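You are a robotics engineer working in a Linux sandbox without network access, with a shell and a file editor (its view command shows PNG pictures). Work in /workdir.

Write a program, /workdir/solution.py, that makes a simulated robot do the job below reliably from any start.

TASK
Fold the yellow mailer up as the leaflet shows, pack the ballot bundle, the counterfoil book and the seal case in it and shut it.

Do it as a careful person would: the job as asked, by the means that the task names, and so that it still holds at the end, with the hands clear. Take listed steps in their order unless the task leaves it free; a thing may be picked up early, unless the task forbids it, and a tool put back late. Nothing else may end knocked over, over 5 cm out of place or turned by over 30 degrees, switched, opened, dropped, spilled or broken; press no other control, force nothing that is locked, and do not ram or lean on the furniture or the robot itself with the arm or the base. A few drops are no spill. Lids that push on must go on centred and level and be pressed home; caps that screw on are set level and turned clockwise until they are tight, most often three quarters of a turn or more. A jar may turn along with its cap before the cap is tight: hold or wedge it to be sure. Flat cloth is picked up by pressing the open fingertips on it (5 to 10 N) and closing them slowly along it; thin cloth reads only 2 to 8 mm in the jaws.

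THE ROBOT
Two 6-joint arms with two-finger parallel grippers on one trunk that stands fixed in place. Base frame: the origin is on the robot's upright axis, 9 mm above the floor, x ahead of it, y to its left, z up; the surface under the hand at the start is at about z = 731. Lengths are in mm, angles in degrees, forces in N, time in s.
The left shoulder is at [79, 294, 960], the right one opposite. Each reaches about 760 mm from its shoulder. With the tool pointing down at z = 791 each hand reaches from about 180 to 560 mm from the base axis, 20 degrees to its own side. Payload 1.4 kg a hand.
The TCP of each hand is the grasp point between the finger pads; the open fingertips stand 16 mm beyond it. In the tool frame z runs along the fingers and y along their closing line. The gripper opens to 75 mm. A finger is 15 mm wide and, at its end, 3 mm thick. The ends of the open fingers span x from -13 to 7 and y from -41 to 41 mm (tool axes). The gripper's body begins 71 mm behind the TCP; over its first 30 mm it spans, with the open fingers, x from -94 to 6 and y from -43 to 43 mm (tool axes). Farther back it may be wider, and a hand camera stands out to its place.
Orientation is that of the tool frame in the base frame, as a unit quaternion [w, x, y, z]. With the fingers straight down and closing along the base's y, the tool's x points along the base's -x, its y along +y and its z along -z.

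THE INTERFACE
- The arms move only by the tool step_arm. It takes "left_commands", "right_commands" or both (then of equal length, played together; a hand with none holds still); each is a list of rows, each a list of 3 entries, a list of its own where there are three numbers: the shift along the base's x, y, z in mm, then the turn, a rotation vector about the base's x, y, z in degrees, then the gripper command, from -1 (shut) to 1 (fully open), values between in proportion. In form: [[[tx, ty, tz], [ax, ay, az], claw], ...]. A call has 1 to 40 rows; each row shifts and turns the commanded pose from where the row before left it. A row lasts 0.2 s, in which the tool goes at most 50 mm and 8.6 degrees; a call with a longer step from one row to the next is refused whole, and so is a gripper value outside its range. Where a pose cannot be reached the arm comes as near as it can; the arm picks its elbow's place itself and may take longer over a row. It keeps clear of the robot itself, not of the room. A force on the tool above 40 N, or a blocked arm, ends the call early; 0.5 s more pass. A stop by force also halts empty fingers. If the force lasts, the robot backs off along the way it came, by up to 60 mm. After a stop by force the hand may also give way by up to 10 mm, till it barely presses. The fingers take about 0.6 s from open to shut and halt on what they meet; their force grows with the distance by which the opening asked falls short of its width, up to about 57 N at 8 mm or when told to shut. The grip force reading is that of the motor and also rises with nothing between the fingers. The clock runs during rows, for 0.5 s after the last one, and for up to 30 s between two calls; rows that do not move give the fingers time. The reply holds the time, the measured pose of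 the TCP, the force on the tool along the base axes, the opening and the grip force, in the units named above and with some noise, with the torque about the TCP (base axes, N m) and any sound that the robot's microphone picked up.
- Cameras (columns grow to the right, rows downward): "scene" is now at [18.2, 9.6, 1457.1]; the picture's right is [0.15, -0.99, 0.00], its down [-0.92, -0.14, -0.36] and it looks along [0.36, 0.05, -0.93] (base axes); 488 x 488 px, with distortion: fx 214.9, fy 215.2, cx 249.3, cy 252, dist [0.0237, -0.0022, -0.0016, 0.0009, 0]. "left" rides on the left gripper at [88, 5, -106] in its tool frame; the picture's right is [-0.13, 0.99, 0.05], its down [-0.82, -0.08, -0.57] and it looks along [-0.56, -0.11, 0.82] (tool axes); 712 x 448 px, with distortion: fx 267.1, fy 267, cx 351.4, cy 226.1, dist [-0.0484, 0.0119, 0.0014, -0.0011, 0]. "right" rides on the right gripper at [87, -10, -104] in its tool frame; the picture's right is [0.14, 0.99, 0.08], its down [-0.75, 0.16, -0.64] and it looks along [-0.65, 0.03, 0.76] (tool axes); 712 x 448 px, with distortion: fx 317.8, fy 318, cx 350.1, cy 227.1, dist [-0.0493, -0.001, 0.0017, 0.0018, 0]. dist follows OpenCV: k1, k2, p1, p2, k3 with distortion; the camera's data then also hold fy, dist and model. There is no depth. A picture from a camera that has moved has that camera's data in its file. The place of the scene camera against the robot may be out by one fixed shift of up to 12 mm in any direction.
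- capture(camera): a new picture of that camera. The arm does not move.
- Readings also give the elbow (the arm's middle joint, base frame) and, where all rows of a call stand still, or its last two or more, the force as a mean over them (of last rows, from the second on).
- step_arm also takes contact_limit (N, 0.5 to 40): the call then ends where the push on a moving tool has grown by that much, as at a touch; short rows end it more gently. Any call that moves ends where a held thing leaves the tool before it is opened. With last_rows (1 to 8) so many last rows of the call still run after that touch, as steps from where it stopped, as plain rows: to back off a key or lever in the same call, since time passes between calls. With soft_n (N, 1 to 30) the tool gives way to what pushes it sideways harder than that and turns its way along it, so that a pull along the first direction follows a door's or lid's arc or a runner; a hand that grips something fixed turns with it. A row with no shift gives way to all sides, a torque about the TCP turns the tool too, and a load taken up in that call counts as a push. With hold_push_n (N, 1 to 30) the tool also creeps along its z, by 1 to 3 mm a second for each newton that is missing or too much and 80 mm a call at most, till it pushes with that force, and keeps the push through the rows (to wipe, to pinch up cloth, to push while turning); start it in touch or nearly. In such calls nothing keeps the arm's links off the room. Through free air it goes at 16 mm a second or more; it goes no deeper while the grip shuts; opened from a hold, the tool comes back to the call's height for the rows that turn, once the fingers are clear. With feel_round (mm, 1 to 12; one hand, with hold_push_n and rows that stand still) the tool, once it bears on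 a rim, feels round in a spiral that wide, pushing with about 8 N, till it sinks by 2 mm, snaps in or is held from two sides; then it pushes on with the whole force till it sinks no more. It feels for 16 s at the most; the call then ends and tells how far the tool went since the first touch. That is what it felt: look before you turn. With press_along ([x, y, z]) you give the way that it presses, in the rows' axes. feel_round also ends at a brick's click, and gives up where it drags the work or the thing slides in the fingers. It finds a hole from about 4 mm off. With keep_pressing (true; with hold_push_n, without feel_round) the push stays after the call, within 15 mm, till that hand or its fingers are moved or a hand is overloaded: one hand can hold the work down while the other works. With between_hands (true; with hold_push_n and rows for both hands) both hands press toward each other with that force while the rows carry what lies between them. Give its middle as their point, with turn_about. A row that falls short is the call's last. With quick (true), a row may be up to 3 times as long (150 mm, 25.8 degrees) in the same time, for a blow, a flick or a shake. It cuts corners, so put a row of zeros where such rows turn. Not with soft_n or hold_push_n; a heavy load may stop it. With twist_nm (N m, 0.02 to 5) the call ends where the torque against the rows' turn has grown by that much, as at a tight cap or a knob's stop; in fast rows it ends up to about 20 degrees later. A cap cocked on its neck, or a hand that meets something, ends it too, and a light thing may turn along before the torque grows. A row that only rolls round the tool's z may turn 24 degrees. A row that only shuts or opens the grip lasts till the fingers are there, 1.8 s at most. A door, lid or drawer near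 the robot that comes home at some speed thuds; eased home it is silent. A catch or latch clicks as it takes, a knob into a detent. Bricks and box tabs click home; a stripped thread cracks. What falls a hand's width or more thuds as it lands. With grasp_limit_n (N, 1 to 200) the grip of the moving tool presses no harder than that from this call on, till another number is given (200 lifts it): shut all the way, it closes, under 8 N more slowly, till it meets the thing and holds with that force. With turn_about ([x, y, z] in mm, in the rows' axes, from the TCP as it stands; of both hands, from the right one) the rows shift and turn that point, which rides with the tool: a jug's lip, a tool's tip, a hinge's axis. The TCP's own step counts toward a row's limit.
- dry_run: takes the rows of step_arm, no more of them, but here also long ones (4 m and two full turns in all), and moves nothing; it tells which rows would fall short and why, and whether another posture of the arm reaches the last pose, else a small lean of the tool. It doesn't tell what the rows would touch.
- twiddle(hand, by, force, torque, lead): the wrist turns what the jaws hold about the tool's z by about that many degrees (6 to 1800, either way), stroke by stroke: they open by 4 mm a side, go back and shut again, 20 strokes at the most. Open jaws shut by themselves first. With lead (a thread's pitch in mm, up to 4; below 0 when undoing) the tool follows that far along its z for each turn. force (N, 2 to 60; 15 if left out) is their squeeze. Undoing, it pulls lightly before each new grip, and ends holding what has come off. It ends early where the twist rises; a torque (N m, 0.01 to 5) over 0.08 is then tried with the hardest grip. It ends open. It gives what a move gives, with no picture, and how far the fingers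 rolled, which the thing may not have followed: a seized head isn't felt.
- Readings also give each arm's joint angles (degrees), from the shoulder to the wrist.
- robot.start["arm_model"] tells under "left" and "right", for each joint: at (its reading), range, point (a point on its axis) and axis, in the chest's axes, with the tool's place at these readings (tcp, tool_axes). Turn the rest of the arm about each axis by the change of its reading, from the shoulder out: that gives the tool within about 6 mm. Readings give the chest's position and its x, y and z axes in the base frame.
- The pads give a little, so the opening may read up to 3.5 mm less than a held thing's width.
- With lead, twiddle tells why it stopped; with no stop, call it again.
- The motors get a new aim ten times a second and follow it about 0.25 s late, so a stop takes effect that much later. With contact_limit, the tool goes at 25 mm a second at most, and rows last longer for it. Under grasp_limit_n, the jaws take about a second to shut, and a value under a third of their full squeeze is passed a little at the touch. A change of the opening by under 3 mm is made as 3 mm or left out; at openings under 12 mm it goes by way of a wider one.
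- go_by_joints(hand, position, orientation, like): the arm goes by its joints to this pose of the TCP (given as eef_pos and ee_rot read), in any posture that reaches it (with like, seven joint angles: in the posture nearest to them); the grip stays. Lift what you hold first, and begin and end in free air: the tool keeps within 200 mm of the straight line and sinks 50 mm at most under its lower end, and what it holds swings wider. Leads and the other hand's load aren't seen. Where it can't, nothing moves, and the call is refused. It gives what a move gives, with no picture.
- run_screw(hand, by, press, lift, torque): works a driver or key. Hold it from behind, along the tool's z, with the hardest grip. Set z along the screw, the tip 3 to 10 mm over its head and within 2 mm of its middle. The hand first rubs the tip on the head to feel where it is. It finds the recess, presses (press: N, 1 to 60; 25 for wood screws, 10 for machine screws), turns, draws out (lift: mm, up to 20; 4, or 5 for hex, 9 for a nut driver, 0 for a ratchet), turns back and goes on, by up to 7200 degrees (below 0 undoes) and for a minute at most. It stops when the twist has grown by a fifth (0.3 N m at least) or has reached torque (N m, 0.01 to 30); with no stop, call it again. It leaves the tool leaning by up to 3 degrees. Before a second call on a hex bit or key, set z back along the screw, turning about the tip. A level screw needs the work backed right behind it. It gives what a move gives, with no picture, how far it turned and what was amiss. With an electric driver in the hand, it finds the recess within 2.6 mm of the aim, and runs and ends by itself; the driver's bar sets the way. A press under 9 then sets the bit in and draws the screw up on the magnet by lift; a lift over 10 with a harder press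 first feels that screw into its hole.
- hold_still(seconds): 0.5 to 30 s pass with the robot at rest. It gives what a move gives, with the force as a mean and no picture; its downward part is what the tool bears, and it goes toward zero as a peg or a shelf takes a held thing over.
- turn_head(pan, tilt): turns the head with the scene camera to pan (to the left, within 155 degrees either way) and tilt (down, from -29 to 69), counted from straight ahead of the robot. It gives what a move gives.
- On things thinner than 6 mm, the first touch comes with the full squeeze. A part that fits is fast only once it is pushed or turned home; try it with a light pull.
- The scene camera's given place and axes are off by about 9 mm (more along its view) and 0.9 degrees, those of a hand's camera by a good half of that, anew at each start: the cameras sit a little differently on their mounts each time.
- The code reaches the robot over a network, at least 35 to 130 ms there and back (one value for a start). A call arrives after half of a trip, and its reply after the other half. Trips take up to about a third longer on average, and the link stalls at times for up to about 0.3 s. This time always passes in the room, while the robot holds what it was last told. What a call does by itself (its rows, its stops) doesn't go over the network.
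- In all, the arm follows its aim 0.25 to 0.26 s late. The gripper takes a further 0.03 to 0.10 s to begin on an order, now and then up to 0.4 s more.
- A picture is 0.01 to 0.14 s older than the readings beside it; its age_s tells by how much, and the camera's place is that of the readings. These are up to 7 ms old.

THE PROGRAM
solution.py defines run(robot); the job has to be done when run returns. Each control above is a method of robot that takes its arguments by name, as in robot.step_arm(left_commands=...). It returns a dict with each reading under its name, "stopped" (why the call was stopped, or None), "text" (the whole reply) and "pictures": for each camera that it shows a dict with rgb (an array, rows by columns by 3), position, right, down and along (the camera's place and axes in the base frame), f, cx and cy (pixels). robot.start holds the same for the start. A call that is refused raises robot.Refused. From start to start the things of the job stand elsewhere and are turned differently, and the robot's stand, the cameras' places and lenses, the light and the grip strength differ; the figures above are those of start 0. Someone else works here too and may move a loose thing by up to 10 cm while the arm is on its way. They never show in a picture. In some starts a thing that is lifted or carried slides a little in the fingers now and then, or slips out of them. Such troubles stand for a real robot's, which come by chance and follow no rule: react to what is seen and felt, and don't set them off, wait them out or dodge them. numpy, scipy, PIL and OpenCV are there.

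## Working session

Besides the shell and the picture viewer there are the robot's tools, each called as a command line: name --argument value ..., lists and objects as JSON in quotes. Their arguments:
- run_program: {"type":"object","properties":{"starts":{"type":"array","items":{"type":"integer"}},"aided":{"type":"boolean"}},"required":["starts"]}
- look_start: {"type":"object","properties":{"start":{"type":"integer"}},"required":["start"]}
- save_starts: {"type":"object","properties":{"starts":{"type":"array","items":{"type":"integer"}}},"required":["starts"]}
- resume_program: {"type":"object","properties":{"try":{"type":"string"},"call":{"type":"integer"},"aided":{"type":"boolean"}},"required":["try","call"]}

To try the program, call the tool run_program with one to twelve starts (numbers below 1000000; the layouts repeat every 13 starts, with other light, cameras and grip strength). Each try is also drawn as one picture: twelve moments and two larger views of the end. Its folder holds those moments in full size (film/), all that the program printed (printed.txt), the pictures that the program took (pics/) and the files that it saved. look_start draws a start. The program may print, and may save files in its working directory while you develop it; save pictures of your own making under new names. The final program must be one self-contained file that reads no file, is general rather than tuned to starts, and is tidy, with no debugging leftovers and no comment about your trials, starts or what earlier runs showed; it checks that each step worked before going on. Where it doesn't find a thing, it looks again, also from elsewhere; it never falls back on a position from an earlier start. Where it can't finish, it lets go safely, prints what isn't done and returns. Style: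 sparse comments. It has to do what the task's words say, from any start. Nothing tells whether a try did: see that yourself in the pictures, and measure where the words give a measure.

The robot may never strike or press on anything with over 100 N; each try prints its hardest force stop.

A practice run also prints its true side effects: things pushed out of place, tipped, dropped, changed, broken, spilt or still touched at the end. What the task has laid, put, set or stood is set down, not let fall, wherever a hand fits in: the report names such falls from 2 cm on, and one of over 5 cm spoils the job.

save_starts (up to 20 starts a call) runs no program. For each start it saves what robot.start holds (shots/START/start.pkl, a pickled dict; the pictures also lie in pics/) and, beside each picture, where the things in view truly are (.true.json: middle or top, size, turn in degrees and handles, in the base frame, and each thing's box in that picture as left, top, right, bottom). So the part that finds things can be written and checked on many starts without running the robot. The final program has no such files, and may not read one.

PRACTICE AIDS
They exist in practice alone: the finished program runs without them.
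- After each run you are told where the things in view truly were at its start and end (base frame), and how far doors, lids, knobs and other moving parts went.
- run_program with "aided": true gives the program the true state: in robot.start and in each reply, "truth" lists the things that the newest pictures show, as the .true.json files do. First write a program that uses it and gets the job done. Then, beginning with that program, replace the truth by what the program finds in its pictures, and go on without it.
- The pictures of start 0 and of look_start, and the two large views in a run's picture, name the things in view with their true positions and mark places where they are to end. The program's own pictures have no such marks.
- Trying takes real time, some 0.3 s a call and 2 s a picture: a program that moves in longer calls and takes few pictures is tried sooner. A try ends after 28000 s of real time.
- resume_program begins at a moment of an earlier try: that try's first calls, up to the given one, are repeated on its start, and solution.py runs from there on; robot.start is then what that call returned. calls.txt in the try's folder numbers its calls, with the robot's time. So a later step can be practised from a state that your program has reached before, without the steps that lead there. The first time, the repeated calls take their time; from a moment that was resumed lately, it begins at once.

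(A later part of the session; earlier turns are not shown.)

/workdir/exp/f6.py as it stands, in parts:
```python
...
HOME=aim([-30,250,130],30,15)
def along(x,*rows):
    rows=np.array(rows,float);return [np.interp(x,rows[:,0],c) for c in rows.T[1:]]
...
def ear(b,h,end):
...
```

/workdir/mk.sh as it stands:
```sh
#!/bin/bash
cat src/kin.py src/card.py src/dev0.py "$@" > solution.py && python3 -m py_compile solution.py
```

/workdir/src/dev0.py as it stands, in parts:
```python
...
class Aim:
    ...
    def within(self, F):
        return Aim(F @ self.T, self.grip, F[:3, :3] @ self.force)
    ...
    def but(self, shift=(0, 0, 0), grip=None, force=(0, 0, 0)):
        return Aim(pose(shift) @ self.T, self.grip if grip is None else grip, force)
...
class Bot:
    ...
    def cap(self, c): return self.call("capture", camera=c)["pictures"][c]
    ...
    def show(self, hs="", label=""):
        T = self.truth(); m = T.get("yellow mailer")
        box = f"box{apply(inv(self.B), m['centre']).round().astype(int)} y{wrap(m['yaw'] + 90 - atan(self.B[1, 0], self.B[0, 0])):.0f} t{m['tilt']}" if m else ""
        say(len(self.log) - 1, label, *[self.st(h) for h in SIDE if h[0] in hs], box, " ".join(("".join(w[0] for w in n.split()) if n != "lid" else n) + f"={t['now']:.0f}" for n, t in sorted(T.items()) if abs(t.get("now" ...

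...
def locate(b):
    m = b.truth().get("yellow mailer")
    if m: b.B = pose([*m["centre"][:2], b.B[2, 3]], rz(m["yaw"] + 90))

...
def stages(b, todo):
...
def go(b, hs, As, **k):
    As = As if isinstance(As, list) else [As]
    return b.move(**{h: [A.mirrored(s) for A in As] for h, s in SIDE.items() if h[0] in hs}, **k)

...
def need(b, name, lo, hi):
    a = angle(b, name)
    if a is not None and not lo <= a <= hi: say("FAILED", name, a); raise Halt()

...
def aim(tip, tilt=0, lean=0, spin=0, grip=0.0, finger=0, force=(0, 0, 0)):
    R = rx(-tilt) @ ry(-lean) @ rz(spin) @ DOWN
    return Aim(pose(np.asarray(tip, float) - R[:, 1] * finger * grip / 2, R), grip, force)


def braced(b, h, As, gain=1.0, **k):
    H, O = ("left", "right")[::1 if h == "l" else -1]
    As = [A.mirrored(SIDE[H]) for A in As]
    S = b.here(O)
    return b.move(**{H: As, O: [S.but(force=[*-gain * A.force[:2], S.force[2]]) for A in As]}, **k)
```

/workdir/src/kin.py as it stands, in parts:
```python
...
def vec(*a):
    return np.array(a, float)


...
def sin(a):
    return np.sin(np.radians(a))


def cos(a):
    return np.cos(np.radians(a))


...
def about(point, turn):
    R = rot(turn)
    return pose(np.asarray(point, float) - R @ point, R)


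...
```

```bash
cd /workdir && cat fake.py && cat tmp/opt.py && cat tmp/o2.py && cat last.sh sheet.py crop.py && cat runs/054_start0/out.txt
```

```text
# offline check of solution.py: reach, self-collision and table clearance with an ideal robot
import sys,pickle,numpy as np
from scipy.spatial import cKDTree
exec(open('solution.py').read())
def edges(lo,hi,n=7):
    P=[];c=np.array([lo,hi],float)
    for ax in range(3):
        for i in(0,1):
            for j in(0,1):
                p=np.zeros((n,3));p[:,ax]=np.linspace(c[0,ax],c[1,ax],n);p[:,(ax+1)%3]=c[i,(ax+1)%3];p[:,(ax+2)%3]=c[j,(ax+2)%3];P.append(p)
    return np.vstack(P)
def cloud(p):
    bx0,bx1,by,bz0,bz1,fy,fx,fz,cx0,cx1,cy,cz0,cz1,mr,mz,ty=p
    P=[edges([bx0,-by,bz0],[bx1,by,bz1]),edges([cx0,-cy,cz0],[cx1,cy,cz1],4),edges([-44-mr,-mr,-101],[-44+mr,mr,mz]),np.linspace([0,0,-110],[88,0,-110],6)]
    for s in(1,-1): P+=[np.linspace([3,s*ty,16],[6,s*fy,fz],8),np.linspace([-7,s*ty,16],[fx,s*fy,fz],8),np.linspace([6,s*fy,fz],[fx,s*fy,fz],6)]
    return np.vstack(P)
CL=cloud([-104,6,54,-63,-117,76,-95,-59,63,104,22,-99,-138,28,-225,45]);TREE=cKDTree(CL)
REAL=np.vstack([edges([-94,-45,-71],[6,45,-101]),edges([65,-22,-90],[105,22,-130])])
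def plate(T):
    P=apply(T,CL);dx=P[:,0]-152;dz=np.maximum(800-P[:,2],P[:,2]-850)
    return (np.hypot(np.maximum(dx,0),np.maximum(dz,0))+np.minimum(np.maximum(dx,dz),0)).min()
def hands(A,B): return TREE.query(apply(inv(A)@B,CL))[0].min()-5
class Fake:
    Refused=ValueError
    def __init__(s,n=0):
        s.start=pickle.load(open(f'shots/{n}/start.pkl','rb'));s.T={h:reading(s.start,h) for h in SIDE};s.n=0;s.t=0
    def reply(s):
        r=dict(s.start,stopped=None,text='',truth=[],t=s.t);s.n+=1
        for h in SIDE:
            x,y,z,w=Rotation.from_matrix(s.T[h][:3,:3]).as_quat();r[h+'_ee_rot']=[w,x,y,z];r[h+'_eef_pos']=s.T[h][:3,3].copy()
        return r
    def step_arm(s,left_commands=None,right_commands=None,**kw):
        C={'left':left_commands,'right':right_commands};W={}
        for i in range(len(left_commands or right_commands)):
            s.t+=.2
            for h in SIDE:
                if C[h]:
                    s.T[h]=pose(s.T[h][:3,3]+C[h][i][0],rot(C[h][i][1])@s.T[h][:3,:3])
                    for k,v in((h+' plate',plate(s.T[h])),(h+' table',apply(s.T[h],REAL)[:,2].min()-731)): W[k]=min(W.get(k,999),v)
            W['hands']=min(W.get('hands',999),hands(*s.T.values()))
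        s.t+=.5
        w={k:round(v) for k,v in W.items() if v<12}
        if w and s.n>=FROM: print('call',s.n+1,w)
        return s.reply()
    def hold_still(s,seconds): s.t+=seconds;return s.reply()
    def __getattr__(s,k): return lambda **kw:s.reply()
if __name__=='__main__':
    exec(open('tmp/clear.py').read())
    FROM=int(sys.argv[1]) if len(sys.argv)>1 else 0
    def FAKE(b,h,steps):
        if len(b.log)<FROM: return
        W={}
        for A in steps[1:]:
            for k,d in clearance(inv(b.B)@A.T,A.grip,b.fold,b.busy,10).items():
                flat=abs(folded(np.eye(4),b.fold)[k.split('/')[1]][2,2])>.999
                if not(flat and k.startswith(('tip','finger'))): W[k]=min(W.get(k,99),round(d))
        if W: print('call',len(b.log),h,W)
    Bot.save=lambda s:None;Bot.err=lambda s,h:vec(0,0,6)
    f=Fake();run(f);print('\n'.join(l for l in _out if '!!' in l));print('time',round(f.t),'calls',f.n)
import sys,pickle,itertools
for f in('kin','card','dev0'): exec(open(f'src/{f}.py').read())
_s=open('fake.py').read();exec(_s[_s.index('def edges'):_s.index('class Fake')].replace('def edges','from scipy.spatial import cKDTree\ndef edges'))
exec(open('tmp/clear.py').read())
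def state(**k):
    a={n:0. for n in PANELS}
    for n,v in k.items():
        n=n.replace('_',' ')
        for m in([n] if n in a else['left '+n,'right '+n]): a[m]=v
    return a
def commanded(A,side):
    q=inverse(A.T@pose(-TIP),side)[0];J=jacobian(q,side,A.T[:3,3])
    return forward(q+np.degrees(J.T@A.force/1000/GAIN),side) if A.force.any() else A.T@pose(-TIP)
def margins(A,angles,B,other=None,touch=(),floor=-99):
    T=commanded(A.within(B),1);m={'ik':inverse(T,1)[1]*1.5}
    if m['ik']<floor: return m
    m['trunk']=plate(T)+3
    if other is not None: m['hands']=hands(T,commanded(other.within(B),-1))+3
    g=int(round(A.grip/5)*5)
    if g not in _hc: _hc[g]={k:v[::2] for k,v in hand_cloud(g).items()}
    m['table']=min(apply(A.T@pose(-TIP),C)[:,2].min()+(np.inf if k=='tip' else 12 if k=='finger' else 0) for k,C in _hc[g].items())
    if min(m.values())<floor: return m
    flat=[n for n,F in folded(np.eye(4),angles).items() if F[2,2]>.9999 and abs(F[2,3])<1]
    for k,d in clearance(A.T,A.grip,angles,flat,20).items():
        p,n=k.split('/')
        if p!='tip': m[k]=d*2.5+3 if p=='finger' and n in touch else d+(3 if p=='finger' else 0)
    return m
def best(keys,B,other=None,tilts=range(-20,91,10),leans=range(-20,61,10),spins=range(-120,106,15),cap=20,w=.04,pref=None):
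    G=np.array(list(itertools.product(tilts,leans,spins)));Q=Rotation.from_matrix([aim([0,0,0],*g).T[:3,:3] for g in G]).as_quat()
    D=2*np.degrees(np.arccos(np.clip(abs(Q@Q.T),0,1)));D=w*D+np.maximum(D-45,0)*.3
    cost=None;back=[];MM=[]
    for k in keys:
        M=[margins(aim(k['p'],*g,k.get('grip',0),k.get('finger',0),k.get('f',(0,0,0))),k['a'],B,other,k.get('touch',()),0) for g in G];MM.append(M)
        c=np.array([sum(max(cap-v,0)**2/20 for v in m.values())+(100 if min(m.values())<0 else 0) for m in M])+(pref(G) if pref else 0)
        if cost is None: cost=c
        else: t=cost[:,None]+D;back.append(t.argmin(0));cost=t.min(0)+c
    i=[cost.argmin()]
    for bk in back[::-1]: i.insert(0,bk[i[0]])
    for k,j,M in zip(keys,i,MM): print(k.get('n',''),np.round(k['p']),G[j],{a:round(v) for a,v in M[j].items() if v<cap})
    return [G[j] for j in i]
exec(open('tmp/opt.py').read())
B=pose([400,0,735])
for p,g in(([19,55,1],(15,2,-90)),([19,65,1],(15,2,-90))):
  print(p,g,[{k:round(v) for k,v in margins(aim(p,*g),state(back=84,front=w),B).items() if v<20} for w in (90,105,115,125,135,150)])
  O=aim(p,*g,force=[-3,0,-14]).mirrored(-1)
  for grip in (0,):
   K=[]
   for w,r,lag,f in((21,67,13,(0,0,0)),(50,60,9,(3,-1,2)),(80,56,2,(5,-1,0)),(105,56,2,(5,-1,-1)),(130,56,2,(3,-1,-5)),(150,56,2,(3,0,-15))):
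    K.append(dict(n=w,f=f,p=vec(-66.5,38,0)+r*vec(-cos(w),0,sin(w))-lag*vec(sin(w),0,cos(w)),a=state(back=84,front=w,left_wing=23),touch=('front',),grip=grip,finger=-1))
   best(K,B,O,spins=range(-110,20,15),tilts=range(20,71,10),leans=range(15,61,9))
#!/bin/bash
d=$(ls -dt runs/*/ | head -1); echo $d; cat $d/out.txt | cut -c1-${1:-220}
import sys,pickle,numpy as np,cv2,glob
# usage: sheet.py run [cols] [scale] [from] [to] [cams]
def rundir(a): 
    return a if '/' in a else sorted(glob.glob(f'runs/{a}*'))[-1]
d=rundir(sys.argv[1]); L=pickle.load(open(d+'/log.pkl','rb'))
cols=int(sys.argv[2]) if len(sys.argv)>2 else 4; sc=float(sys.argv[3]) if len(sys.argv)>3 else .6
a=int(sys.argv[4]) if len(sys.argv)>4 else 1; z=int(sys.argv[5]) if len(sys.argv)>5 else 99999
cams=sys.argv[6] if len(sys.argv)>6 else 'lrs'
ims=[]
for i,e in enumerate(L):
    if a<=i<=z:
        for c,p in e['reply'].get('pictures',{}).items():
            if c[0] not in cams: continue
            im=p['rgb']
            if c=='scene': im=cv2.resize(im[95:284,94:394],(712,448),interpolation=cv2.INTER_CUBIC)
            else: im=im[::-1,::-1]
            im=(255*(im/255.)**0.7).astype(np.uint8)
            im=cv2.resize(im,None,fx=sc,fy=sc,interpolation=cv2.INTER_AREA if sc<1 else cv2.INTER_CUBIC)
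            cv2.putText(im,f"{i} {c[0]} {e['tag']}",(4,14),0,.5,(0,255,255),1);ims.append(im)
while len(ims)%cols: ims.append(ims[0]*0)
W=np.vstack([np.hstack(ims[i:i+cols]) for i in range(0,len(ims),cols)])
cv2.imwrite('tmp/a.png',W[...,::-1]);print(d,W.shape)
import sys,pickle,numpy as np,cv2,glob
# usage: crop.py run scale idx:x0,y0,x1,y1 ...   (coordinates in the turned picture)
d=sorted(glob.glob(f'runs/{sys.argv[1]}*'))[-1]; L=pickle.load(open(d+'/log.pkl','rb'));sc=float(sys.argv[2]);ims=[]
for a in sys.argv[3:]:
    i,_,r=a.partition(':'); c,p=list(L[int(i)]['reply']['pictures'].items())[0]; im=p['rgb'] if c=='scene' else p['rgb'][::-1,::-1]
    if r: x0,y0,x1,y1=map(int,r.split(','));im=im[y0:y1,x0:x1]
    im=(255*(im/255.)**0.7).astype(np.uint8)
    ims.append(cv2.resize(im,None,fx=sc,fy=sc,interpolation=cv2.INTER_CUBIC))
H=max(i.shape[0] for i in ims)
cv2.imwrite('tmp/a.png',np.hstack([np.pad(i,((0,H-i.shape[0]),(0,4),(0,0))) for i in ims])[...,::-1])
-- 10
134  l[-12.  182.3  98.2] e[-4.  -0.5  0.4] F[ 1  1 -3] box[0 0 0] y0 t0 fw=89 lbe=81 lfe=92 liw=4 llw=23 low=54 lwt=5 rbe=-10 rfe=-31 row=1
135  l[-14.6 114.4  95. ] e[-6.6 -0.4 -1.1] F[ 0  1 -2] box[0 0 0] y0 t0 fw=89 lbe=90 lfe=92 liw=7 llw=23 low=90 lwt=8 rbe=-10 rfe=-31 row=1
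136  l[-11.5  85.2  72.6] e[-3.5 -0.1 -4.9] F[-1  1  2] box[0 0 0] y0 t0 bw=79 fw=89 lbe=97 lfe=92 liw=14 llw=23 low=90 lwt=64 rfe=-31 row=1
137  l[-12.8  82.1  50.5] e[-4.8 -1.7 -3.8] F[-1  0  3] box[0 0 0] y0 t0 bw=79 fw=89 lbe=96 lfe=92 liw=52 llw=23 low=90 lwt=58 rfe=-31 row=1
140  l[-14.9  85.3  48.7] e[-6.9  1.4 -5.6] F[0 0 2] r[ 59.  -65.2 125.3] e[-9.3 -0.2 -4.8] F[ 2  0 -1] box[-13   1   0] y-9 t0 bw=88 fw=89 lbe=89 lfe=92 liw=51 llw=20 low=88 lwt=62 lid=2 rbe=-10 rlw=1
141 48.5 l[-15.7  89.   30.1] e[-7.7  0.4 -6.7] F[-1  1  2] box[-14  -1   0] y-9 t0 bw=88 fw=89 lbe=89 lfe=91 liw=55 low=88 lwt=84 lid=2 rbe=-10 rlw=1
142 29.0 l[-16.2  96.   20. ] e[-8.2 -0.4 -6.5] F[-1  0  2] box[-15  -2   0] y-9 t0 bw=88 fw=89 lbe=90 lfe=90 liw=64 low=89 lwt=96 lid=1 rbe=-10 rlw=1
  >> 143  ['stopped in row 4 (left hand): the held thing left the tool; the commanded pose is now the measured one']
144 11.5 l[-20.2 106.6  14.7] e[-12.2   2.1  -9.3] F[0 0 1] box[-13   1   0] y-7 t0 bw=91 fw=89 lbe=90 lfe=90 liw=109 low=90 lwt=69 lid=2 rbe=-10 rlw=2
145 8.9 l[-22.3 107.   14.5] e[-14.3   2.5  -9.5] F[-2  2  1] box[-12   1   0] y-5 t0 bw=91 fw=88 lbe=90 lfe=90 liw=107 low=90 lwt=73 lid=5 rbe=-10 rlw=4
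147  box[-10   1   0] y-3 t0 bw=91 fw=88 lbe=90 lfe=90 liw=107 llw=20 low=90 lwt=73 rlw=1
148  l[-11.7 104.6  19.9] e[-3.7  0.1 -4.1] F[-1  1  0] box[-9  1  0] y-3 t0 bw=91 fw=88 lbe=90 lfe=90 liw=106 llw=20 low=90 lwt=73 rlw=1
151  box[-9  1  0] y-3 t0 lfe=90 liw=106 llw=20 low=90 lwt=73 rbe=-10 rfe=-31 rlw=1
154 == mark t=326 box[-9  1  0] y-3 t0 lfe=90 liw=106 llw=20 low=90 lwt=73 rbe=-10 rfe=-31 rlw=1
wall 56
```

```bash
cd /workdir && cat tmp/who.py; ls runs/054_start0 runs/054_start0/pics; ls tmp | head -100; cat tmp/fitlib.py
```

```text
# what is near what at a logged call:  who.py run call [call...]
exec(open('tmp/opt.py').read())
L=pickle.load(open(f'runs/{sys.argv[1]}/log.pkl','rb'))
NM={'front wall':'front','back wall':'back','lid':'lid','tuck flap':'tuck'}
for h in SIDE: NM.update({f'{h} {a}':f'{h} {b}' for a,b in(('front ear','front ear'),('back ear','back ear'),('outer wall','outer'),('wall top','top'),('inner wall','inner'),('lid wing','wing'))})
a=state()
for i,e in enumerate(L):
    for t in e['reply'].get('truth',[]):
        n=t['name'].replace('yellow mailer ','')
        if n in NM: a[NM[n]]=t['now']
        elif n=='yellow mailer': m=t
    if str(i) in sys.argv[2:]:
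        B=pose([*m['centre'][:2],e['B'][2,3]],rz(m['yaw']+90))
        for h in SIDE:
            T=inv(B)@e['at'][h]
            print(i,h,T[:3,3],'z',T[:3,2].round(2),{k:round(v) for k,v in clearance(T,e['last'][h+'_opening'],a,(),12).items()})
        print(' hands',round(hands(*[e['at'][h]@pose(-TIP) for h in SIDE])))
runs/054_start0:
calls.txt
film
film.png
log.pkl
marks.pkl
out.txt
pics
printed.txt
solution.py

runs/054_start0/pics:
193_left.json
193_left.png
194_right.json
194_right.png
196_left.json
196_left.png
197_scene.json
197_scene.png
D.pkl
D2.pkl
a.png
all.png
clear.py
coll.py
coll2.py
fit0.py
fit1.py
fit2.py
fit3.py
fitlib.py
fr.py
hand.py
kin0.py
kp.py
mean.pkl
o1.py
o2.py
opt.py
rect.py
summ.py
summ2.py
t1.py
who.py
exec(open('src/kin.py').read());exec(open('src/cam.py').read());exec(open('src/dev0.py').read())
HALF=[(-129,0),(-132,7.5),(-139.5,10.5),(-139.5,105),(-138,105),(-136,143),(-123,165),(-71,165),(-68.5,162),None,(-66.5,166),(-66.5,181.3),(-62.5,181.3),(-62,258),(62,258),(62.5,181.3),(66.5,181.3),(66.5,166),None,(68.5,162),(71,165),(123,165),(136,143),(137.5,115),None,(146,115),(156,131),(173,147),(195,160),(240,160),(263,97),(269.3,97),(269.3,92),(318,91),(330,85),(335,73),(335,0)]
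def samples(step=4):
    P,N=[],[]
    for a,b in zip(HALF,HALF[1:]):
        if a is None or b is None: continue
        a,b=vec(*a),vec(*b);n=int(np.linalg.norm(b-a)/step)
        if n<2: continue
        t=unit(b-a)
        for k in range(n): 
            p=a+(b-a)*(k+.5)/n
            if p[1]>255 and 18<abs(p[0])<50: continue
            for s in (1,-1): P.append([p[0],s*p[1],1.5]);N.append([-t[1],s*t[0],0])
    for s in(1,-1):
        for u in (24,29,34,39,44):
            for su in (1,-1):
                P+= [[u*su,s*99.3,1.5],[u*su,s*103.7,1.5]];N+=[[0,s,0],[0,-s,0]]
    return np.array(P),np.array(N)
def hand_mask(v,T,opening,grow=12):
    m=np.zeros(v.rgb.shape[:2],np.uint8);o=opening/2
    for s in(1,-1):
        pts=[(x,s*y,z) for xs,t,z in(((-8,4),3,16),((-35,7),8,-22),((-62,9),27,-68)) for x in xs for y in(o,o+t)]
        cv2.fillConvexPoly(m,cv2.convexHull(v.project(apply(T,pts)).astype(np.int32)),1)
    pts=[(x,y,z) for x in(-94,8) for y in(-o-27,o+27) for z in(-60,-110)]
    cv2.fillConvexPoly(m,cv2.convexHull(v.project(apply(T,pts)).astype(np.int32)),1)
    return cv2.dilate(m,cv2.getStructuringElement(cv2.MORPH_ELLIPSE,(2*grow+1,)*2))>0
def feature(rgb):
    f=cv2.GaussianBlur(rgb.astype(np.float32),(0,0),.7)
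    return np.maximum(f[...,1]-f[...,2],0)+15
def samp(im,px): return cv2.remap(im,px[...,0].astype(np.float32),px[...,1].astype(np.float32),cv2.INTER_LINEAR,borderValue=np.nan)
def matches(v,F,T,P,N,rng):
    a=v.project(P,T);t=v.project(P+np.cross(N,[0,0,1]),T)-a;n=np.c_[-t[:,1],t[:,0]];n/=np.linalg.norm(n,axis=1)[:,None]
    n*=np.sign(np.sum(n*(v.project(P+N,T)-a),1))[:,None]
    d=np.arange(-rng-2,rng+2.01,.5)
    S=samp(F,a[:,None]+n[:,None]*d[:,None])
    G=(S[:,:-4]-S[:,4:]);ok=np.isfinite(S[:,len(d)//2]);G=np.nan_to_num(G/np.nanmax(np.nan_to_num(S,nan=1),1)[:,None]);d=d[2:-2]
    k=np.argmax((G*np.exp(-.5*(d/rng)**2))[:,1:-1],1)+1;i=np.arange(len(k))
    k=np.clip(k+(G[i,k+1]>G[i,k])-(G[i,k-1]>G[i,k])*1,1,len(d)-2)
    g0,g1,g2=G[i,k-1],G[i,k],G[i,k+1]
    ok&=(g1>.15)&(g1>=g0)&(g1>=g2)&(g0>0)&(g2>0)&(apply(inv(T),P)[:,2]>30)
    off=d[k]+.25*(g0-g2)/np.minimum(g0-2*g1+g2,-1e-6)
    return ok,a+n*off[:,None],n
def fit(v,mask,B,T):
    P,N=samples();P=apply(B,P);N=N@B[:3,:3].T
    F=feature(v.rgb);F[mask]=np.nan
    T0=T.copy();x=np.zeros(6)
    mk=lambda x:T0@pose(x[:3],rot(x[3:]))
    for rng in(30,24,16,10,6,4,2.5,2,2):
        ok,m,n=matches(v,F,mk(x),P,N,rng)
        sc=rng/4
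        def res(x):
            r=np.sum((v.project(P[ok],mk(x))-m[ok])*n[ok],1)/sc
            return np.r_[np.sign(r)*np.sqrt(np.log1p(r*r)),x/vec(10,10,10,3,3,3)]
        x=least_squares(res,x,max_nfev=15).x
    r=np.sum((v.project(P[ok],mk(x))-m[ok])*n[ok],1)
    return mk(x),ok.sum(),np.sqrt(np.mean(r*r))
```

```bash
cd /workdir && cat tmp/clear.py && python3 sheet.py 054 2 0.9 140
```

```text
def hand_cloud(grip):
    parts={}
    F=[]
    for z in np.arange(16,-63,-4.):
        x0=np.interp(-z,[-16,25,42,52],[-7,-45,-70,-98]);t=np.interp(-z,[-16,50],[3,25]);i=np.interp(-z,[-16,50],[0,4])
        for s in(1,-1):
            for x in np.linspace(x0,5,max(2,int((5-x0)/5))): F+=[(x,s*(grip/2+i),z),(x,s*(grip/2+t),z)]
            for y in np.linspace(i,t,5): F+=[(x0,s*(grip/2+y),z),(5,s*(grip/2+y),z)]
    F=np.array(F);parts['tip']=F[F[:,2]>0];parts['finger']=F[F[:,2]<=0]
    def box(lo,hi):
        g=np.stack(np.meshgrid(*[np.linspace(a,b,max(2,int((b-a)/5))) for a,b in zip(lo,hi)]),-1).reshape(-1,3)
        return g[(np.isclose(g,lo)|np.isclose(g,hi)).any(1)]
    parts['plate']=box([-96,-43,-80],[6,43,-62])
    parts['motor']=np.array([(-44+30*cos(a),30*sin(a),z) for a in range(0,360,15) for z in range(-200,-80,8)])
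    parts['cam']=np.vstack([box([78,-22,-135],[112,22,-100]),box([-14,-10,-122],[80,10,-112])])
    return parts
_hc={}
def panel_dist(P,poly):
    a=poly[:,:2];d=np.roll(a,-1,0)-a;w=P[:,None,:2]-a
    t=np.clip((w*d).sum(-1)/(d*d).sum(-1),0,1);e=np.linalg.norm(w-t[...,None]*d,axis=-1).min(1)
    cross=((a[:,1]>P[:,None,1])!=((a+d)[:,1]>P[:,None,1]))&(w[...,0]<d[:,0]*w[...,1]/np.where(d[:,1]==0,1,d[:,1]))
    return np.hypot(np.where(cross.sum(1)%2==1,0,e),P[:,2])-1.5
def clearance(T,grip,angles,skip=(),under=12):
    g=int(round(grip/5)*5)
    if g not in _hc: _hc[g]=hand_cloud(g)
    out={}
    for n,F in folded(np.eye(4),angles).items():
        if n in skip: continue
        M=inv(F)@T@pose(-TIP)
        for k,C in _hc[g].items():
            P=apply(M,C);P=P[abs(P[:,2])<under+2]
            if len(P):
                d=panel_dist(P,PANELS[n][3]).min()
                if d<under: out[k+'/'+n]=d
    return out
runs/054_start0 (806, 1282, 3)
```

View /workdir/tmp/a.png

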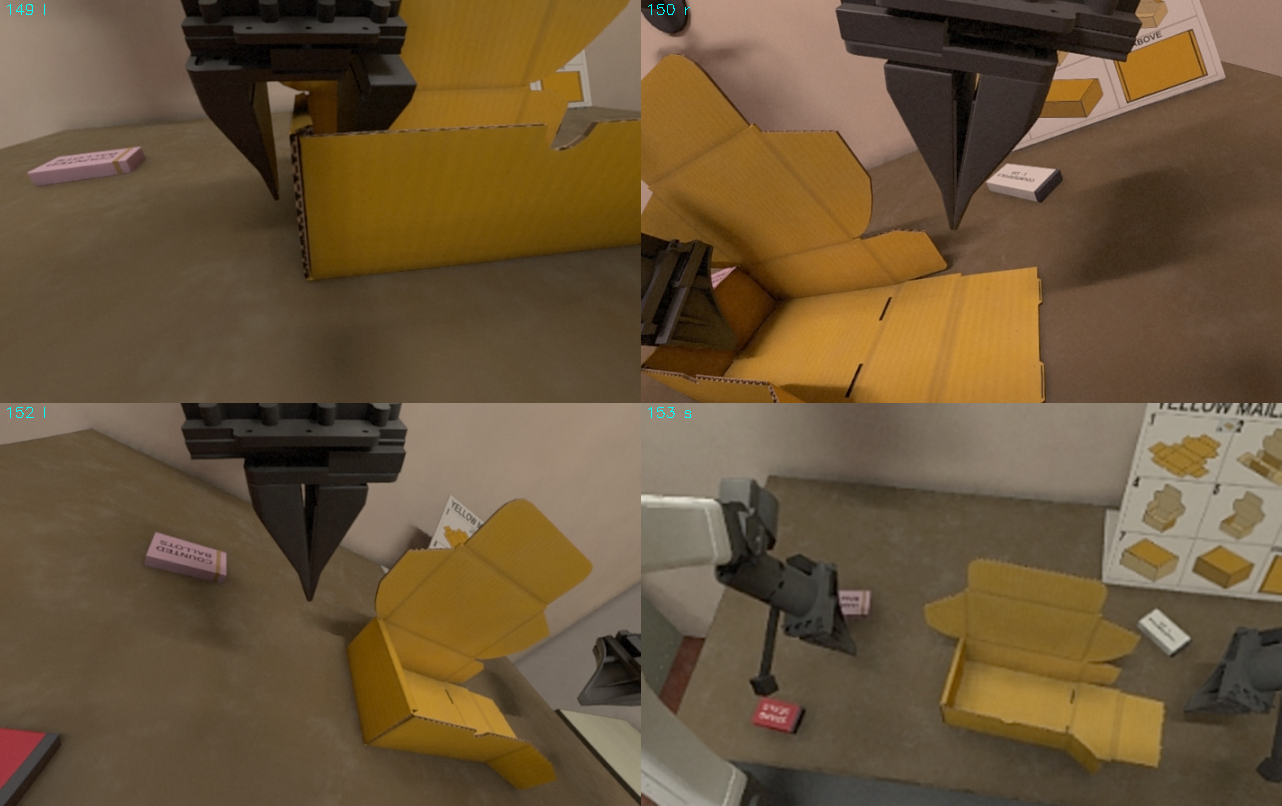

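View /workdir/runs/054_start0/film.png

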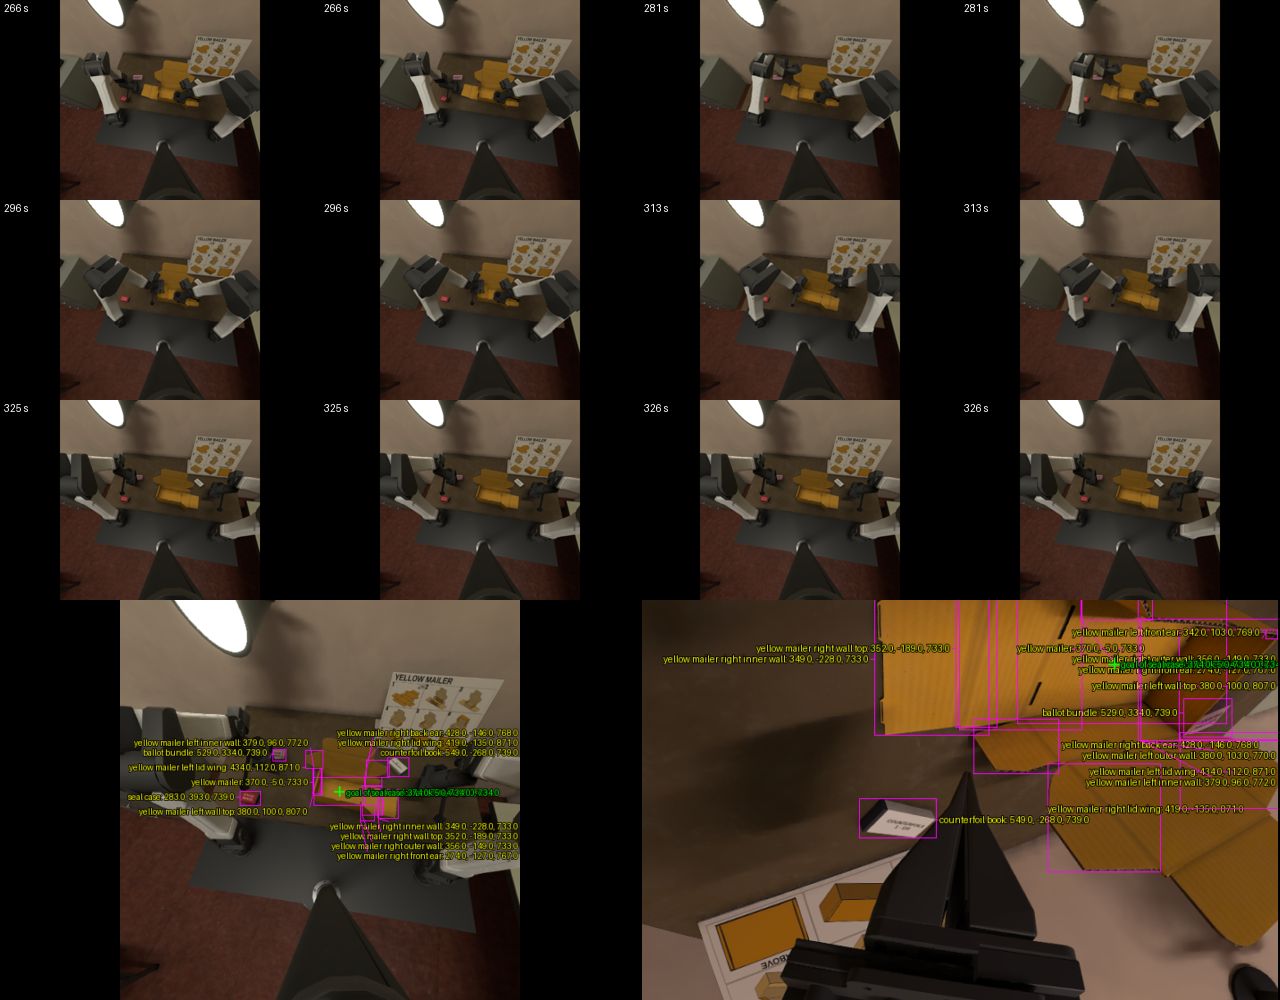

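```bash
cd /workdir && python3 - <<'E'
import pickle
L=pickle.load(open('runs/054_start0/log.pkl','rb'))
for i in (142,143,144,145):
    r=L[i]['reply'];print(i,[k for k in r if not k.startswith(('left_','right_'))]);print([l for l in r['text'].split('\n') if not l.startswith(('left_','right_'))])
for t in L[154]['reply']['truth']: print(t)
E
tail -20 runs/054_start0/calls.txt
```

```text
142 ['stopped', 'text', 't', "left joints allow a turn about the tool's z of", 'chest position', 'chest axes', 'head pan, tilt', 'truth', 'pictures']
['t: 310.8', "left joints allow a turn about the tool's z of: [150.0, -90.0]", 'chest position: [0.0, 0.0, 960.0]', 'chest axes: [[1.0, 0.0, 0.0], [0.0, 1.0, 0.0], [0.0, 0.0, 1.0]]', 'head pan, tilt: [8.5, 68.8]']
143 ['stopped', 'text', 't', "left joints allow a turn about the tool's z of", 'chest position', 'chest axes', 'head pan, tilt', 'stopped in row 4 (left hand)', 'truth', 'pictures']
['t: 312.7', "left joints allow a turn about the tool's z of: [150.0, -90.0]", 'chest position: [0.0, 0.0, 960.0]', 'chest axes: [[1.0, 0.0, 0.0], [0.0, 1.0, 0.0], [0.0, 0.0, 1.0]]', 'head pan, tilt: [8.5, 68.8]', 'stopped in row 4 (left hand): the held thing left the tool; the commanded pose is now the measured one']
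144 ['stopped', 'text', 't', "left joints allow a turn about the tool's z of", 'chest position', 'chest axes', 'head pan, tilt', 'truth', 'pictures']
['t: 313.5', "left joints allow a turn about the tool's z of: [150.0, -90.0]", 'chest position: [0.0, 0.0, 960.0]', 'chest axes: [[1.0, 0.0, 0.0], [0.0, 1.0, 0.0], [0.0, 0.0, 1.0]]', 'head pan, tilt: [8.5, 68.8]']
145 ['stopped', 'text', 't', "left joints allow a turn about the tool's z of", 'chest position', 'chest axes', 'head pan, tilt', 'truth', 'pictures']
['t: 315.4', "left joints allow a turn about the tool's z of: [150.0, -90.0]", 'chest position: [0.0, 0.0, 960.0]', 'chest axes: [[1.0, 0.0, 0.0], [0.0, 1.0, 0.0], [0.0, 0.0, 1.0]]', 'head pan, tilt: [8.5, 68.8]']
{'name': 'yellow mailer', 'centre': [370.0, -5.0, 733.0], 'size': [216.0, 133.0, 3.0], 'yaw': -95.0, 'tilt': 0, 'foot_top_z': [731.0, 734.0]}
{'name': 'ballot bundle', 'centre': [529.0, 334.0, 739.0], 'size': [90.0, 54.0, 16.0], 'yaw': 98.0, 'tilt': 0, 'foot_top_z': [731.0, 747.0]}
{'name': 'yellow mailer inside', 'top': [374.0, -5.0, 734.0], 'size': [172.0, 106.0], 'yaw': -95.0}
{'name': 'counterfoil book', 'centre': [549.0, -268.0, 739.0], 'size': [90.0, 46.0, 16.0], 'yaw': 46.0, 'tilt': 0, 'foot_top_z': [731.0, 747.0]}
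{'name': 'seal case', 'centre': [283.0, 393.0, 739.0], 'size': [75.0, 48.0, 16.0], 'yaw': 85.0, 'tilt': 0, 'foot_top_z': [731.0, 747.0]}
{'name': 'yellow mailer right inner wall', 'centre': [349.0, -228.0, 733.0], 'handles': [[346.0, -256.0, 733.0]], 'moves': 'turns', 'axis': [-1.0, 0.09, 0.0], 'pivot': [352.0, -192.0, 733.0], 'now': 0.1, 'shut_open': [90.0, 0.0]}
{'name': 'yellow mailer right lid wing', 'centre': [419.0, -135.0, 871.0], 'handles': [[416.0, -163.0, 885.0]], 'moves': 'turns', 'axis': [0.04, 0.0, -1.0], 'pivot': [423.0, -107.0, 869.0], 'now': 1.4, 'shut_open': [90.0, 0.0]}
{'name': 'yellow mailer right wall top', 'centre': [352.0, -189.0, 733.0], 'moves': 'turns', 'axis': [-1.0, 0.09, 0.0], 'pivot': [353.0, -185.0, 733.0], 'now': -0.1, 'shut_open': [90.0, 0.0]}
{'name': 'yellow mailer left lid wing', 'centre': [434.0, 112.0, 871.0], 'handles': [[426.0, 140.0, 884.0]], 'moves': 'turns', 'axis': [-0.04, 0.0, 1.0], 'pivot': [441.0, 86.0, 869.0], 'now': 20.1, 'shut_open': [90.0, 0.0]}
{'name': 'yellow mailer left wall top', 'centre': [380.0, 100.0, 807.0], 'moves': 'turns', 'axis': [1.0, -0.09, 0.0], 'pivot': [380.0, 103.0, 806.0], 'now': 72.9, 'shut_open': [90.0, 0.0]}
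{'name': 'yellow mailer right outer wall', 'centre': [356.0, -149.0, 733.0], 'moves': 'turns', 'axis': [-1.0, 0.09, 0.0], 'pivot': [360.0, -113.0, 733.0], 'now': 0.0, 'shut_open': [90.0, 0.0]}
{'name': 'yellow mailer right front ear', 'centre': [274.0, -127.0, 767.0], 'handles': [[260.0, -147.0, 763.0]], 'moves': 'turns', 'axis': [-0.03, 0.0, 1.0], 'pivot': [292.0, -103.0, 770.0], 'now': -31.1, 'shut_open': [90.0, 0.0]}
{'name': 'yellow mailer right back ear', 'centre': [428.0, -146.0, 768.0], 'handles': [[430.0, -170.0, 764.0]], 'moves': 'turns', 'axis': [0.02, 0.0, -1.0], 'pivot': [425.0, -116.0, 770.0], 'now': -10.2, 'shut_open': [90.0, 0.0]}
{'name': 'yellow mailer left front ear', 'centre': [342.0, 103.0, 769.0], 'handles': [[367.0, 101.0, 766.0]], 'moves': 'turns', 'axis': [0.03, 0.0, -1.0], 'pivot': [312.0, 106.0, 770.0], 'now': 89.7, 'shut_open': [90.0, 0.0]}
{'name': 'yellow mailer left outer wall', 'centre': [380.0, 103.0, 770.0], 'moves': 'turns', 'axis': [1.0, -0.09, 0.0], 'pivot': [380.0, 103.0, 733.0], 'now': 89.8, 'shut_open': [90.0, 0.0]}
{'name': 'yellow mailer left inner wall', 'centre': [379.0, 96.0, 772.0], 'handles': [[379.0, 96.0, 744.0]], 'moves': 'turns', 'axis': [1.0, -0.09, 0.0], 'pivot': [379.0, 97.0, 808.0], 'now': 106.3, 'shut_open': [90.0, 0.0]}
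135 291.1 s step_arm
136 293.8 s step_arm
137 295.6 s step_arm
138 301.8 s step_arm
139 305.4 s step_arm
140 307.3 s step_arm
141 309.4 s step_arm
142 310.8 s step_arm
143 312.7 s step_arm
144 313.5 s step_arm
145 315.4 s step_arm
146 317.6 s step_arm
147 321.1 s step_arm
148 322.7 s step_arm
149 322.8 s capture
150 322.8 s capture
151 325.2 s step_arm
152 325.2 s capture
153 325.3 s capture
154 326.4 s hold_still
```

```bash
cd /workdir && cat > exp/p1.py <<'E'
def main(b):
    def seat():
        locate(b);b.busy=['left outer','left top','left inner','left front ear','left back ear']
        R=lambda z,f=0,g=30:aim([25,104.5,z],0,38,0,g,0,[0,0,-f])
        go(b,'l',[R(110).but([-40,0,0]),R(45)]);b.show('l')
        go(b,'l',[R(19)],mm=5);b.show('l')
        for f in(4,8,14,20): go(b,'l',[R(19,f)],mm=5);b.show('l',f)
        b.cap('left');b.cap('right')
        go(b,'l',[R(19),R(45)],mm=8);b.show('l')
        go(b,'l',[R(110).but([-40,0,0]),HOME])
    stages(b,[lambda:0]*11+[seat])
E
./mk.sh exp/f6.py exp/p1.py
```

```text
(no output)
```

resume_program --try "054_start0" --call 154 --aided true

```text
start 0: the program ran to its end; ended at 343 s after 13 calls; force stops 0; side effects: none; picture: runs/055_start0/film.png
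truly, at the start (base frame, mm): yellow mailer middle [376.0, -17.0, 733.0], turned -98.0 degrees; ballot bundle middle [529.0, 334.0, 739.0], turned 98.0 degrees; yellow mailer inside top [380.0, -18.0, 734.0], turned -98.0 degrees; counterfoil book middle [549.0, -268.0, 739.0], turned 46.0 degrees; seal case middle [283.0, 393.0, 739.0], turned 85.0 degrees; yellow mailer left inner wall middle [406.0, 205.0, 733.0], turned to 0.0 degrees (shut 90.0, open 0.0); yellow mailer left wall top middle [401.0, 166.0, 733.0], turned to 0.0 degrees (shut 90.0, open 0.0); yellow mailer left front ear middle [294.0, 130.0, 733.0], turned to -0.0 degrees (shut 90.0, open 0.0); yellow mailer left outer wall middle [396.0, 126.0, 733.0], turned to 0.0 degrees (shut 90.0, open 0.0); yellow mailer left back ear middle [495.0, 103.0, 733.0], turned to 0.0 degrees (shut 90.0, open 0.0); yellow mailer front wall middle [275.0, -4.0, 733.0], turned to 0.0 degrees (shut 90.0, open 0.0); yellow mailer right inner wall middle [347.0, -240.0, 733.0], turned to 0.0 degrees (shut 90.0, open 0.0); yellow mailer right wall top middle [352.0, -201.0, 733.0], turned to 0.0 degrees (shut 90.0, open 0.0); yellow mailer back wall middle [479.0, -31.0, 733.0], turned to 0.0 degrees (shut 90.0, open 0.0); yellow mailer left lid wing middle [596.0, 79.0, 733.0], turned to 0.0 degrees (shut 90.0, open 0.0); yellow mailer right outer wall middle [357.0, -161.0, 733.0], turned to -0.0 degrees (shut 90.0, open 0.0)
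truly, at the end (base frame, mm): yellow mailer middle [373.0, -3.0, 733.0], turned -97.0 degrees; ballot bundle middle [529.0, 334.0, 739.0], turned 98.0 degrees; yellow mailer inside top [377.0, -3.0, 734.0], turned -97.0 degrees; counterfoil book middle [549.0, -268.0, 739.0], turned 46.0 degrees; seal case middle [283.0, 393.0, 739.0], turned 85.0 degrees; yellow mailer right inner wall middle [344.0, -225.0, 733.0], turned to 0.1 degrees (shut 90.0, open 0.0); yellow mailer right lid wing middle [420.0, -135.0, 871.0], turned to 1.4 degrees (shut 90.0, open 0.0); yellow mailer right wall top middle [349.0, -186.0, 733.0], turned to -0.1 degrees (shut 90.0, open 0.0); yellow mailer left lid wing middle [444.0, 112.0, 871.0], turned to 18.7 degrees (shut 90.0, open 0.0); yellow mailer left wall top middle [386.0, 101.0, 806.0], turned to 81.2 degrees (shut 90.0, open 0.0); yellow mailer right outer wall middle [354.0, -147.0, 733.0], turned to 0.0 degrees (shut 90.0, open 0.0); yellow mailer right back ear middle [427.0, -145.0, 768.0], turned to -10.2 degrees (shut 90.0, open 0.0); yellow mailer right front ear middle [274.0, -122.0, 767.0], turned to -31.1 degrees (shut 90.0, open 0.0); yellow mailer left front ear middle [349.0, 106.0, 769.0], turned to 89.6 degrees (shut 90.0, open 0.0); yellow mailer left outer wall middle [387.0, 105.0, 770.0], turned to 89.7 degrees (shut 90.0, open 0.0); yellow mailer left inner wall middle [386.0, 98.0, 771.0], turned to 98.1 degrees (shut 90.0, open 0.0)
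truly, parts that move: yellow mailer left inner wall turns from 90 (shut) to 0 (open) degrees: 0 at the start, 0 to 109.3 on the way, 98.1 at the end; yellow mailer left wall top turns from 90 (shut) to 0 (open) degrees: 0 at the start, 0 to 96.5 on the way, 81.2 at the end; yellow mailer left front ear turns from 90 (shut) to 0 (open) degrees: -0 at the start, -0 to 91.9 on the way, 89.6 at the end; yellow mailer left outer wall turns from 90 (shut) to 0 (open) degrees: 0 at the start, 0 to 90.4 on the way, 89.7 at the end; yellow mailer left back ear turns from 90 (shut) to 0 (open) degrees: 0 at the start, 0 to 96.9 on the way, 89.6 at the end; yellow mailer front wall turns from 90 (shut) to 0 (open) degrees: 0 at the start, 0 to 88.8 on the way, 88.1 at the end; yellow mailer right inner wall turns from 90 (shut) to 0 (open) degrees: 0 at the start, 0 to 0.1 on the way, 0.1 at the end; yellow mailer right wall top turns from 90 (shut) to 0 (open) degrees: 0 at the start, -0.1 to 0 on the way, -0.1 at the end
```

```bash
cd /workdir && ./last.sh; python3 sheet.py 055 2 0.9 155
```

```text
runs/055_start0/
-- 11
155  l[ 21.3 105.4  42.4] e[-3.7  0.9 -2.6] F[-1  0  0] box[1 1 0] y-1 t0 bw=91 fw=88 lbe=90 lfe=90 liw=106 llw=19 low=90 lwt=73 rlw=1
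156  l[ 22.  105.7  16.4] e[-3.   1.2 -2.6] F[ 0 -1  2] box[2 2 0] y-2 t0 bw=91 fw=88 lbe=90 lfe=90 liw=106 llw=19 low=90 lwt=73 rlw=1
157 4 l[ 20.3 104.9  14.7] e[-4.7  0.4 -4.3] F[ 0 -1  4] box[2 2 0] y-2 t0 bw=91 fw=88 lbe=90 lfe=90 liw=100 llw=19 low=90 lwt=79 rlw=1
  >> 158  ['heard: click, click']
159 8 l[ 19.3 104.4  13.5] e[-5.7 -0.1 -5.5] F[ 1  0 11] box[2 2 0] y-2 t0 bw=91 fw=88 lbe=90 lfe=90 liw=99 llw=19 low=90 lwt=80 rlw=1
161 14 l[ 17.6 104.8  12. ] e[-7.4  0.3 -7. ] F[ 2 -1 14] box[2 2 0] y-2 t0 bw=91 fw=88 lbe=90 lfe=90 liw=98 llw=19 low=90 lwt=81 rlw=1
162 20 l[ 17.3 104.6  11.9] e[-7.7  0.1 -7.1] F[ 1  0 14] box[2 2 0] y-2 t0 bw=91 fw=88 lbe=90 lfe=90 liw=98 llw=19 low=90 lwt=81 rlw=1
165  l[ 26.7 102.7  46.8] e[ 1.7 -1.8  1.8] F[ 1 -1 -1] box[3 2 0] y-2 t0 bw=91 fw=88 lbe=90 lfe=90 liw=98 llw=19 low=90 lwt=81 rlw=1
167 == mark t=343 box[3 2 0] y-2 t0 lfe=90 liw=98 llw=19 low=90 lwt=81 rbe=-10 rfe=-31 rlw=1
wall 14
runs/055_start0 (403, 1282, 3)
```

```bash
cd /workdir && cat > exp/p1.py <<'E'
def clamp(z=45,g=0,f=0,up=0): return aim([5,104.7,z],0,15,0,g,0,[0,0,-f]).within(about([0,110,0],[-up,0,0]))
def roll2(b,h):
    N={'l':'left','r':'right'}[h];b.busy=[N+k for k in(' outer',' top',' inner')]+['left outer','left top','left inner','left front ear','left back ear']
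    R=lambda v,z,tilt,lean,f=(0,0),grip=0:aim([-2,v,z],tilt,lean,0,grip,-1,[0,*f])
    A=lambda a:R(108.3+124*cos(a)+3*sin(a),124*sin(a),*along(a,(0,57,10),(25,75,15),(70,75,28),(100,60,28)),vec(-sin(a),cos(a))*1.5,np.interp(a,[50,90],[0,62]))
    braced(b,h,[A(a) for a in(10,25,40,55)],mm=10);b.show(h);braced(b,h,[A(a) for a in(70,85,95)],mm=10);b.show(h);need(b,N+' outer wall',50,120)
    def C(a):
        v,z,tilt,g=along(a,(20,91,124,55,65),(50,68,112,40,66),(75,55,93,27,68),(90,52,79,24,68),(110,55,60,18,61),(135,65,41,10,48),(160,82,28,6,29),(180,99,24,0,11))
        return R(v,z,tilt,27,vec(-cos(a),-sin(a))*3.5*(a<100)+vec(0,-3)*(a>=100),g)
    braced(b,h,[C(a) for a in(30,50,75)],mm=8);b.show(h)
    braced(b,h,[C(90),C(105)],mm=8);b.show(h)
    for As in((122,135),(148,160),(170,180)): go(b,h,[C(a) for a in As],mm=4);b.show(h,b.last[N+'_opening'])
    S=lambda z,f=0,g=12:aim([20,104.7,z],0,38,0,g,0,[0,0,-f])
    go(b,h,[S(19,3)],mm=5);b.show(h);go(b,h,[S(19,12)],mm=5);b.show(h)
    go(b,h,[S(19,0,30),S(45,0,30)],mm=8);go(b,h,[S(110,0,30).but([-40,0,0]),HOME]);b.show()
    b.fold.update({k:90 for k in b.busy});b.busy=()
def main(b):
    def ears():
        locate(b);b.busy=['left outer','left top','left inner','left front ear','left back ear']
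        go(b,'l',[clamp(110,40).but([-20,0,0]),clamp(45,40)]);go(b,'l',clamp(),grasp_limit_n=20,rest=3);b.show('l',b.last['left_opening'])
        go(b,'l',clamp(f=4));locate(b)
        ear(b,'r',1);ear(b,'r',-1)
    def under():
        R=lambda v,z,tilt,lean,u=-25:aim([u,v,z],tilt,lean)
        go(b,'l',[clamp(f=2,up=4),clamp(f=2,up=8)],mm=6,deg=3);b.show('l')
        go(b,'r',[R(285,50,57,10),R(280,20,57,10)]);b.cap('right');go(b,'r',[R(235,20,57,10)],mm=8);b.show('r')
        go(b,'l',[clamp(f=2),clamp(f=5)],mm=6,deg=3);b.show('l')
    stages(b,[lambda:0]*12+[ears,under,lambda:roll2(b,'r')])
E
./mk.sh exp/f6.py exp/p1.py
```

```text
(no output)
```

resume_program --try "055_start0" --call 167 --aided true

```text
start 0: the program ran to its end; ended at 417 s after 34 calls; force stops 0; side effects: returns left side is still touched; returns left inner is still touched; picture: runs/056_start0/film.png
truly, at the start (base frame, mm): yellow mailer middle [376.0, -17.0, 733.0], turned -98.0 degrees; ballot bundle middle [529.0, 334.0, 739.0], turned 98.0 degrees; yellow mailer inside top [380.0, -18.0, 734.0], turned -98.0 degrees; counterfoil book middle [549.0, -268.0, 739.0], turned 46.0 degrees; seal case middle [283.0, 393.0, 739.0], turned 85.0 degrees; yellow mailer left inner wall middle [406.0, 205.0, 733.0], turned to 0.0 degrees (shut 90.0, open 0.0); yellow mailer left wall top middle [401.0, 166.0, 733.0], turned to 0.0 degrees (shut 90.0, open 0.0); yellow mailer left front ear middle [294.0, 130.0, 733.0], turned to -0.0 degrees (shut 90.0, open 0.0); yellow mailer left outer wall middle [396.0, 126.0, 733.0], turned to 0.0 degrees (shut 90.0, open 0.0); yellow mailer left back ear middle [495.0, 103.0, 733.0], turned to 0.0 degrees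 (shut 90.0, open 0.0); yellow mailer front wall middle [275.0, -4.0, 733.0], turned to 0.0 degrees (shut 90.0, open 0.0); yellow mailer right inner wall middle [347.0, -240.0, 733.0], turned to 0.0 degrees (shut 90.0, open 0.0); yellow mailer right wall top middle [352.0, -201.0, 733.0], turned to 0.0 degrees (shut 90.0, open 0.0); yellow mailer back wall middle [479.0, -31.0, 733.0], turned to 0.0 degrees (shut 90.0, open 0.0); yellow mailer left lid wing middle [596.0, 79.0, 733.0], turned to 0.0 degrees (shut 90.0, open 0.0); yellow mailer right outer wall middle [357.0, -161.0, 733.0], turned to -0.0 degrees (shut 90.0, open 0.0)
truly, at the end (base frame, mm): yellow mailer middle [442.0, -10.0, 733.0], turned -99.0 degrees; ballot bundle middle [529.0, 334.0, 739.0], turned 98.0 degrees; yellow mailer inside top [446.0, -11.0, 734.0], turned -99.0 degrees; counterfoil book middle [549.0, -268.0, 739.0], turned 46.0 degrees; seal case middle [283.0, 393.0, 739.0], turned 85.0 degrees; yellow mailer left front ear middle [421.0, 99.0, 769.0], turned to 89.6 degrees (shut 90.0, open 0.0); yellow mailer left wall top middle [458.0, 93.0, 806.0], turned to 80.7 degrees (shut 90.0, open 0.0); yellow mailer left inner wall middle [458.0, 90.0, 771.0], turned to 99.6 degrees (shut 90.0, open 0.0); yellow mailer left outer wall middle [458.0, 97.0, 770.0], turned to 89.8 degrees (shut 90.0, open 0.0); yellow mailer left back ear middle [494.0, 88.0, 768.0], turned to 89.6 degrees (shut 90.0, open 0.0); yellow mailer front wall middle [375.0, 0.0, 769.0], turned to 88.0 degrees (shut 90.0, open 0.0); yellow mailer left lid wing middle [517.0, 103.0, 871.0], turned to 16.3 degrees (shut 90.0, open 0.0); yellow mailer right wall top middle [419.0, -162.0, 792.0], turned to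 57.1 degrees (shut 90.0, open 0.0); yellow mailer back wall middle [508.0, -21.0, 769.0], turned to 90.1 degrees (shut 90.0, open 0.0); yellow mailer right inner wall middle [424.0, -130.0, 812.0], turned to 44.6 degrees (shut 90.0, open 0.0); yellow mailer lid middle [506.0, -20.0, 871.0], turned to 1.2 degrees (shut 90.0, open 0.0)
truly, parts that move: yellow mailer left inner wall turns from 90 (shut) to 0 (open) degrees: 0 at the start, 0 to 106.3 on the way, 99.6 at the end; yellow mailer left wall top turns from 90 (shut) to 0 (open) degrees: 0 at the start, 0 to 81.2 on the way, 80.7 at the end; yellow mailer left front ear turns from 90 (shut) to 0 (open) degrees: -0 at the start, -0 to 90 on the way, 89.6 at the end; yellow mailer left outer wall turns from 90 (shut) to 0 (open) degrees: 0 at the start, 0 to 90.3 on the way, 89.8 at the end; yellow mailer left back ear turns from 90 (shut) to 0 (open) degrees: 0 at the start, 0 to 90 on the way, 89.6 at the end; yellow mailer front wall turns from 90 (shut) to 0 (open) degrees: 0 at the start, 0 to 88.8 on the way, 88 at the end; yellow mailer right inner wall turns from 90 (shut) to 0 (open) degrees: 0 at the start, 0 to 80 on the way, 44.6 at the end; yellow mailer right wall top turns from 90 (shut) to 0 (open) degrees: 0 at the start, -0.1 to 98.6 on the way, 57.1 at the end
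```

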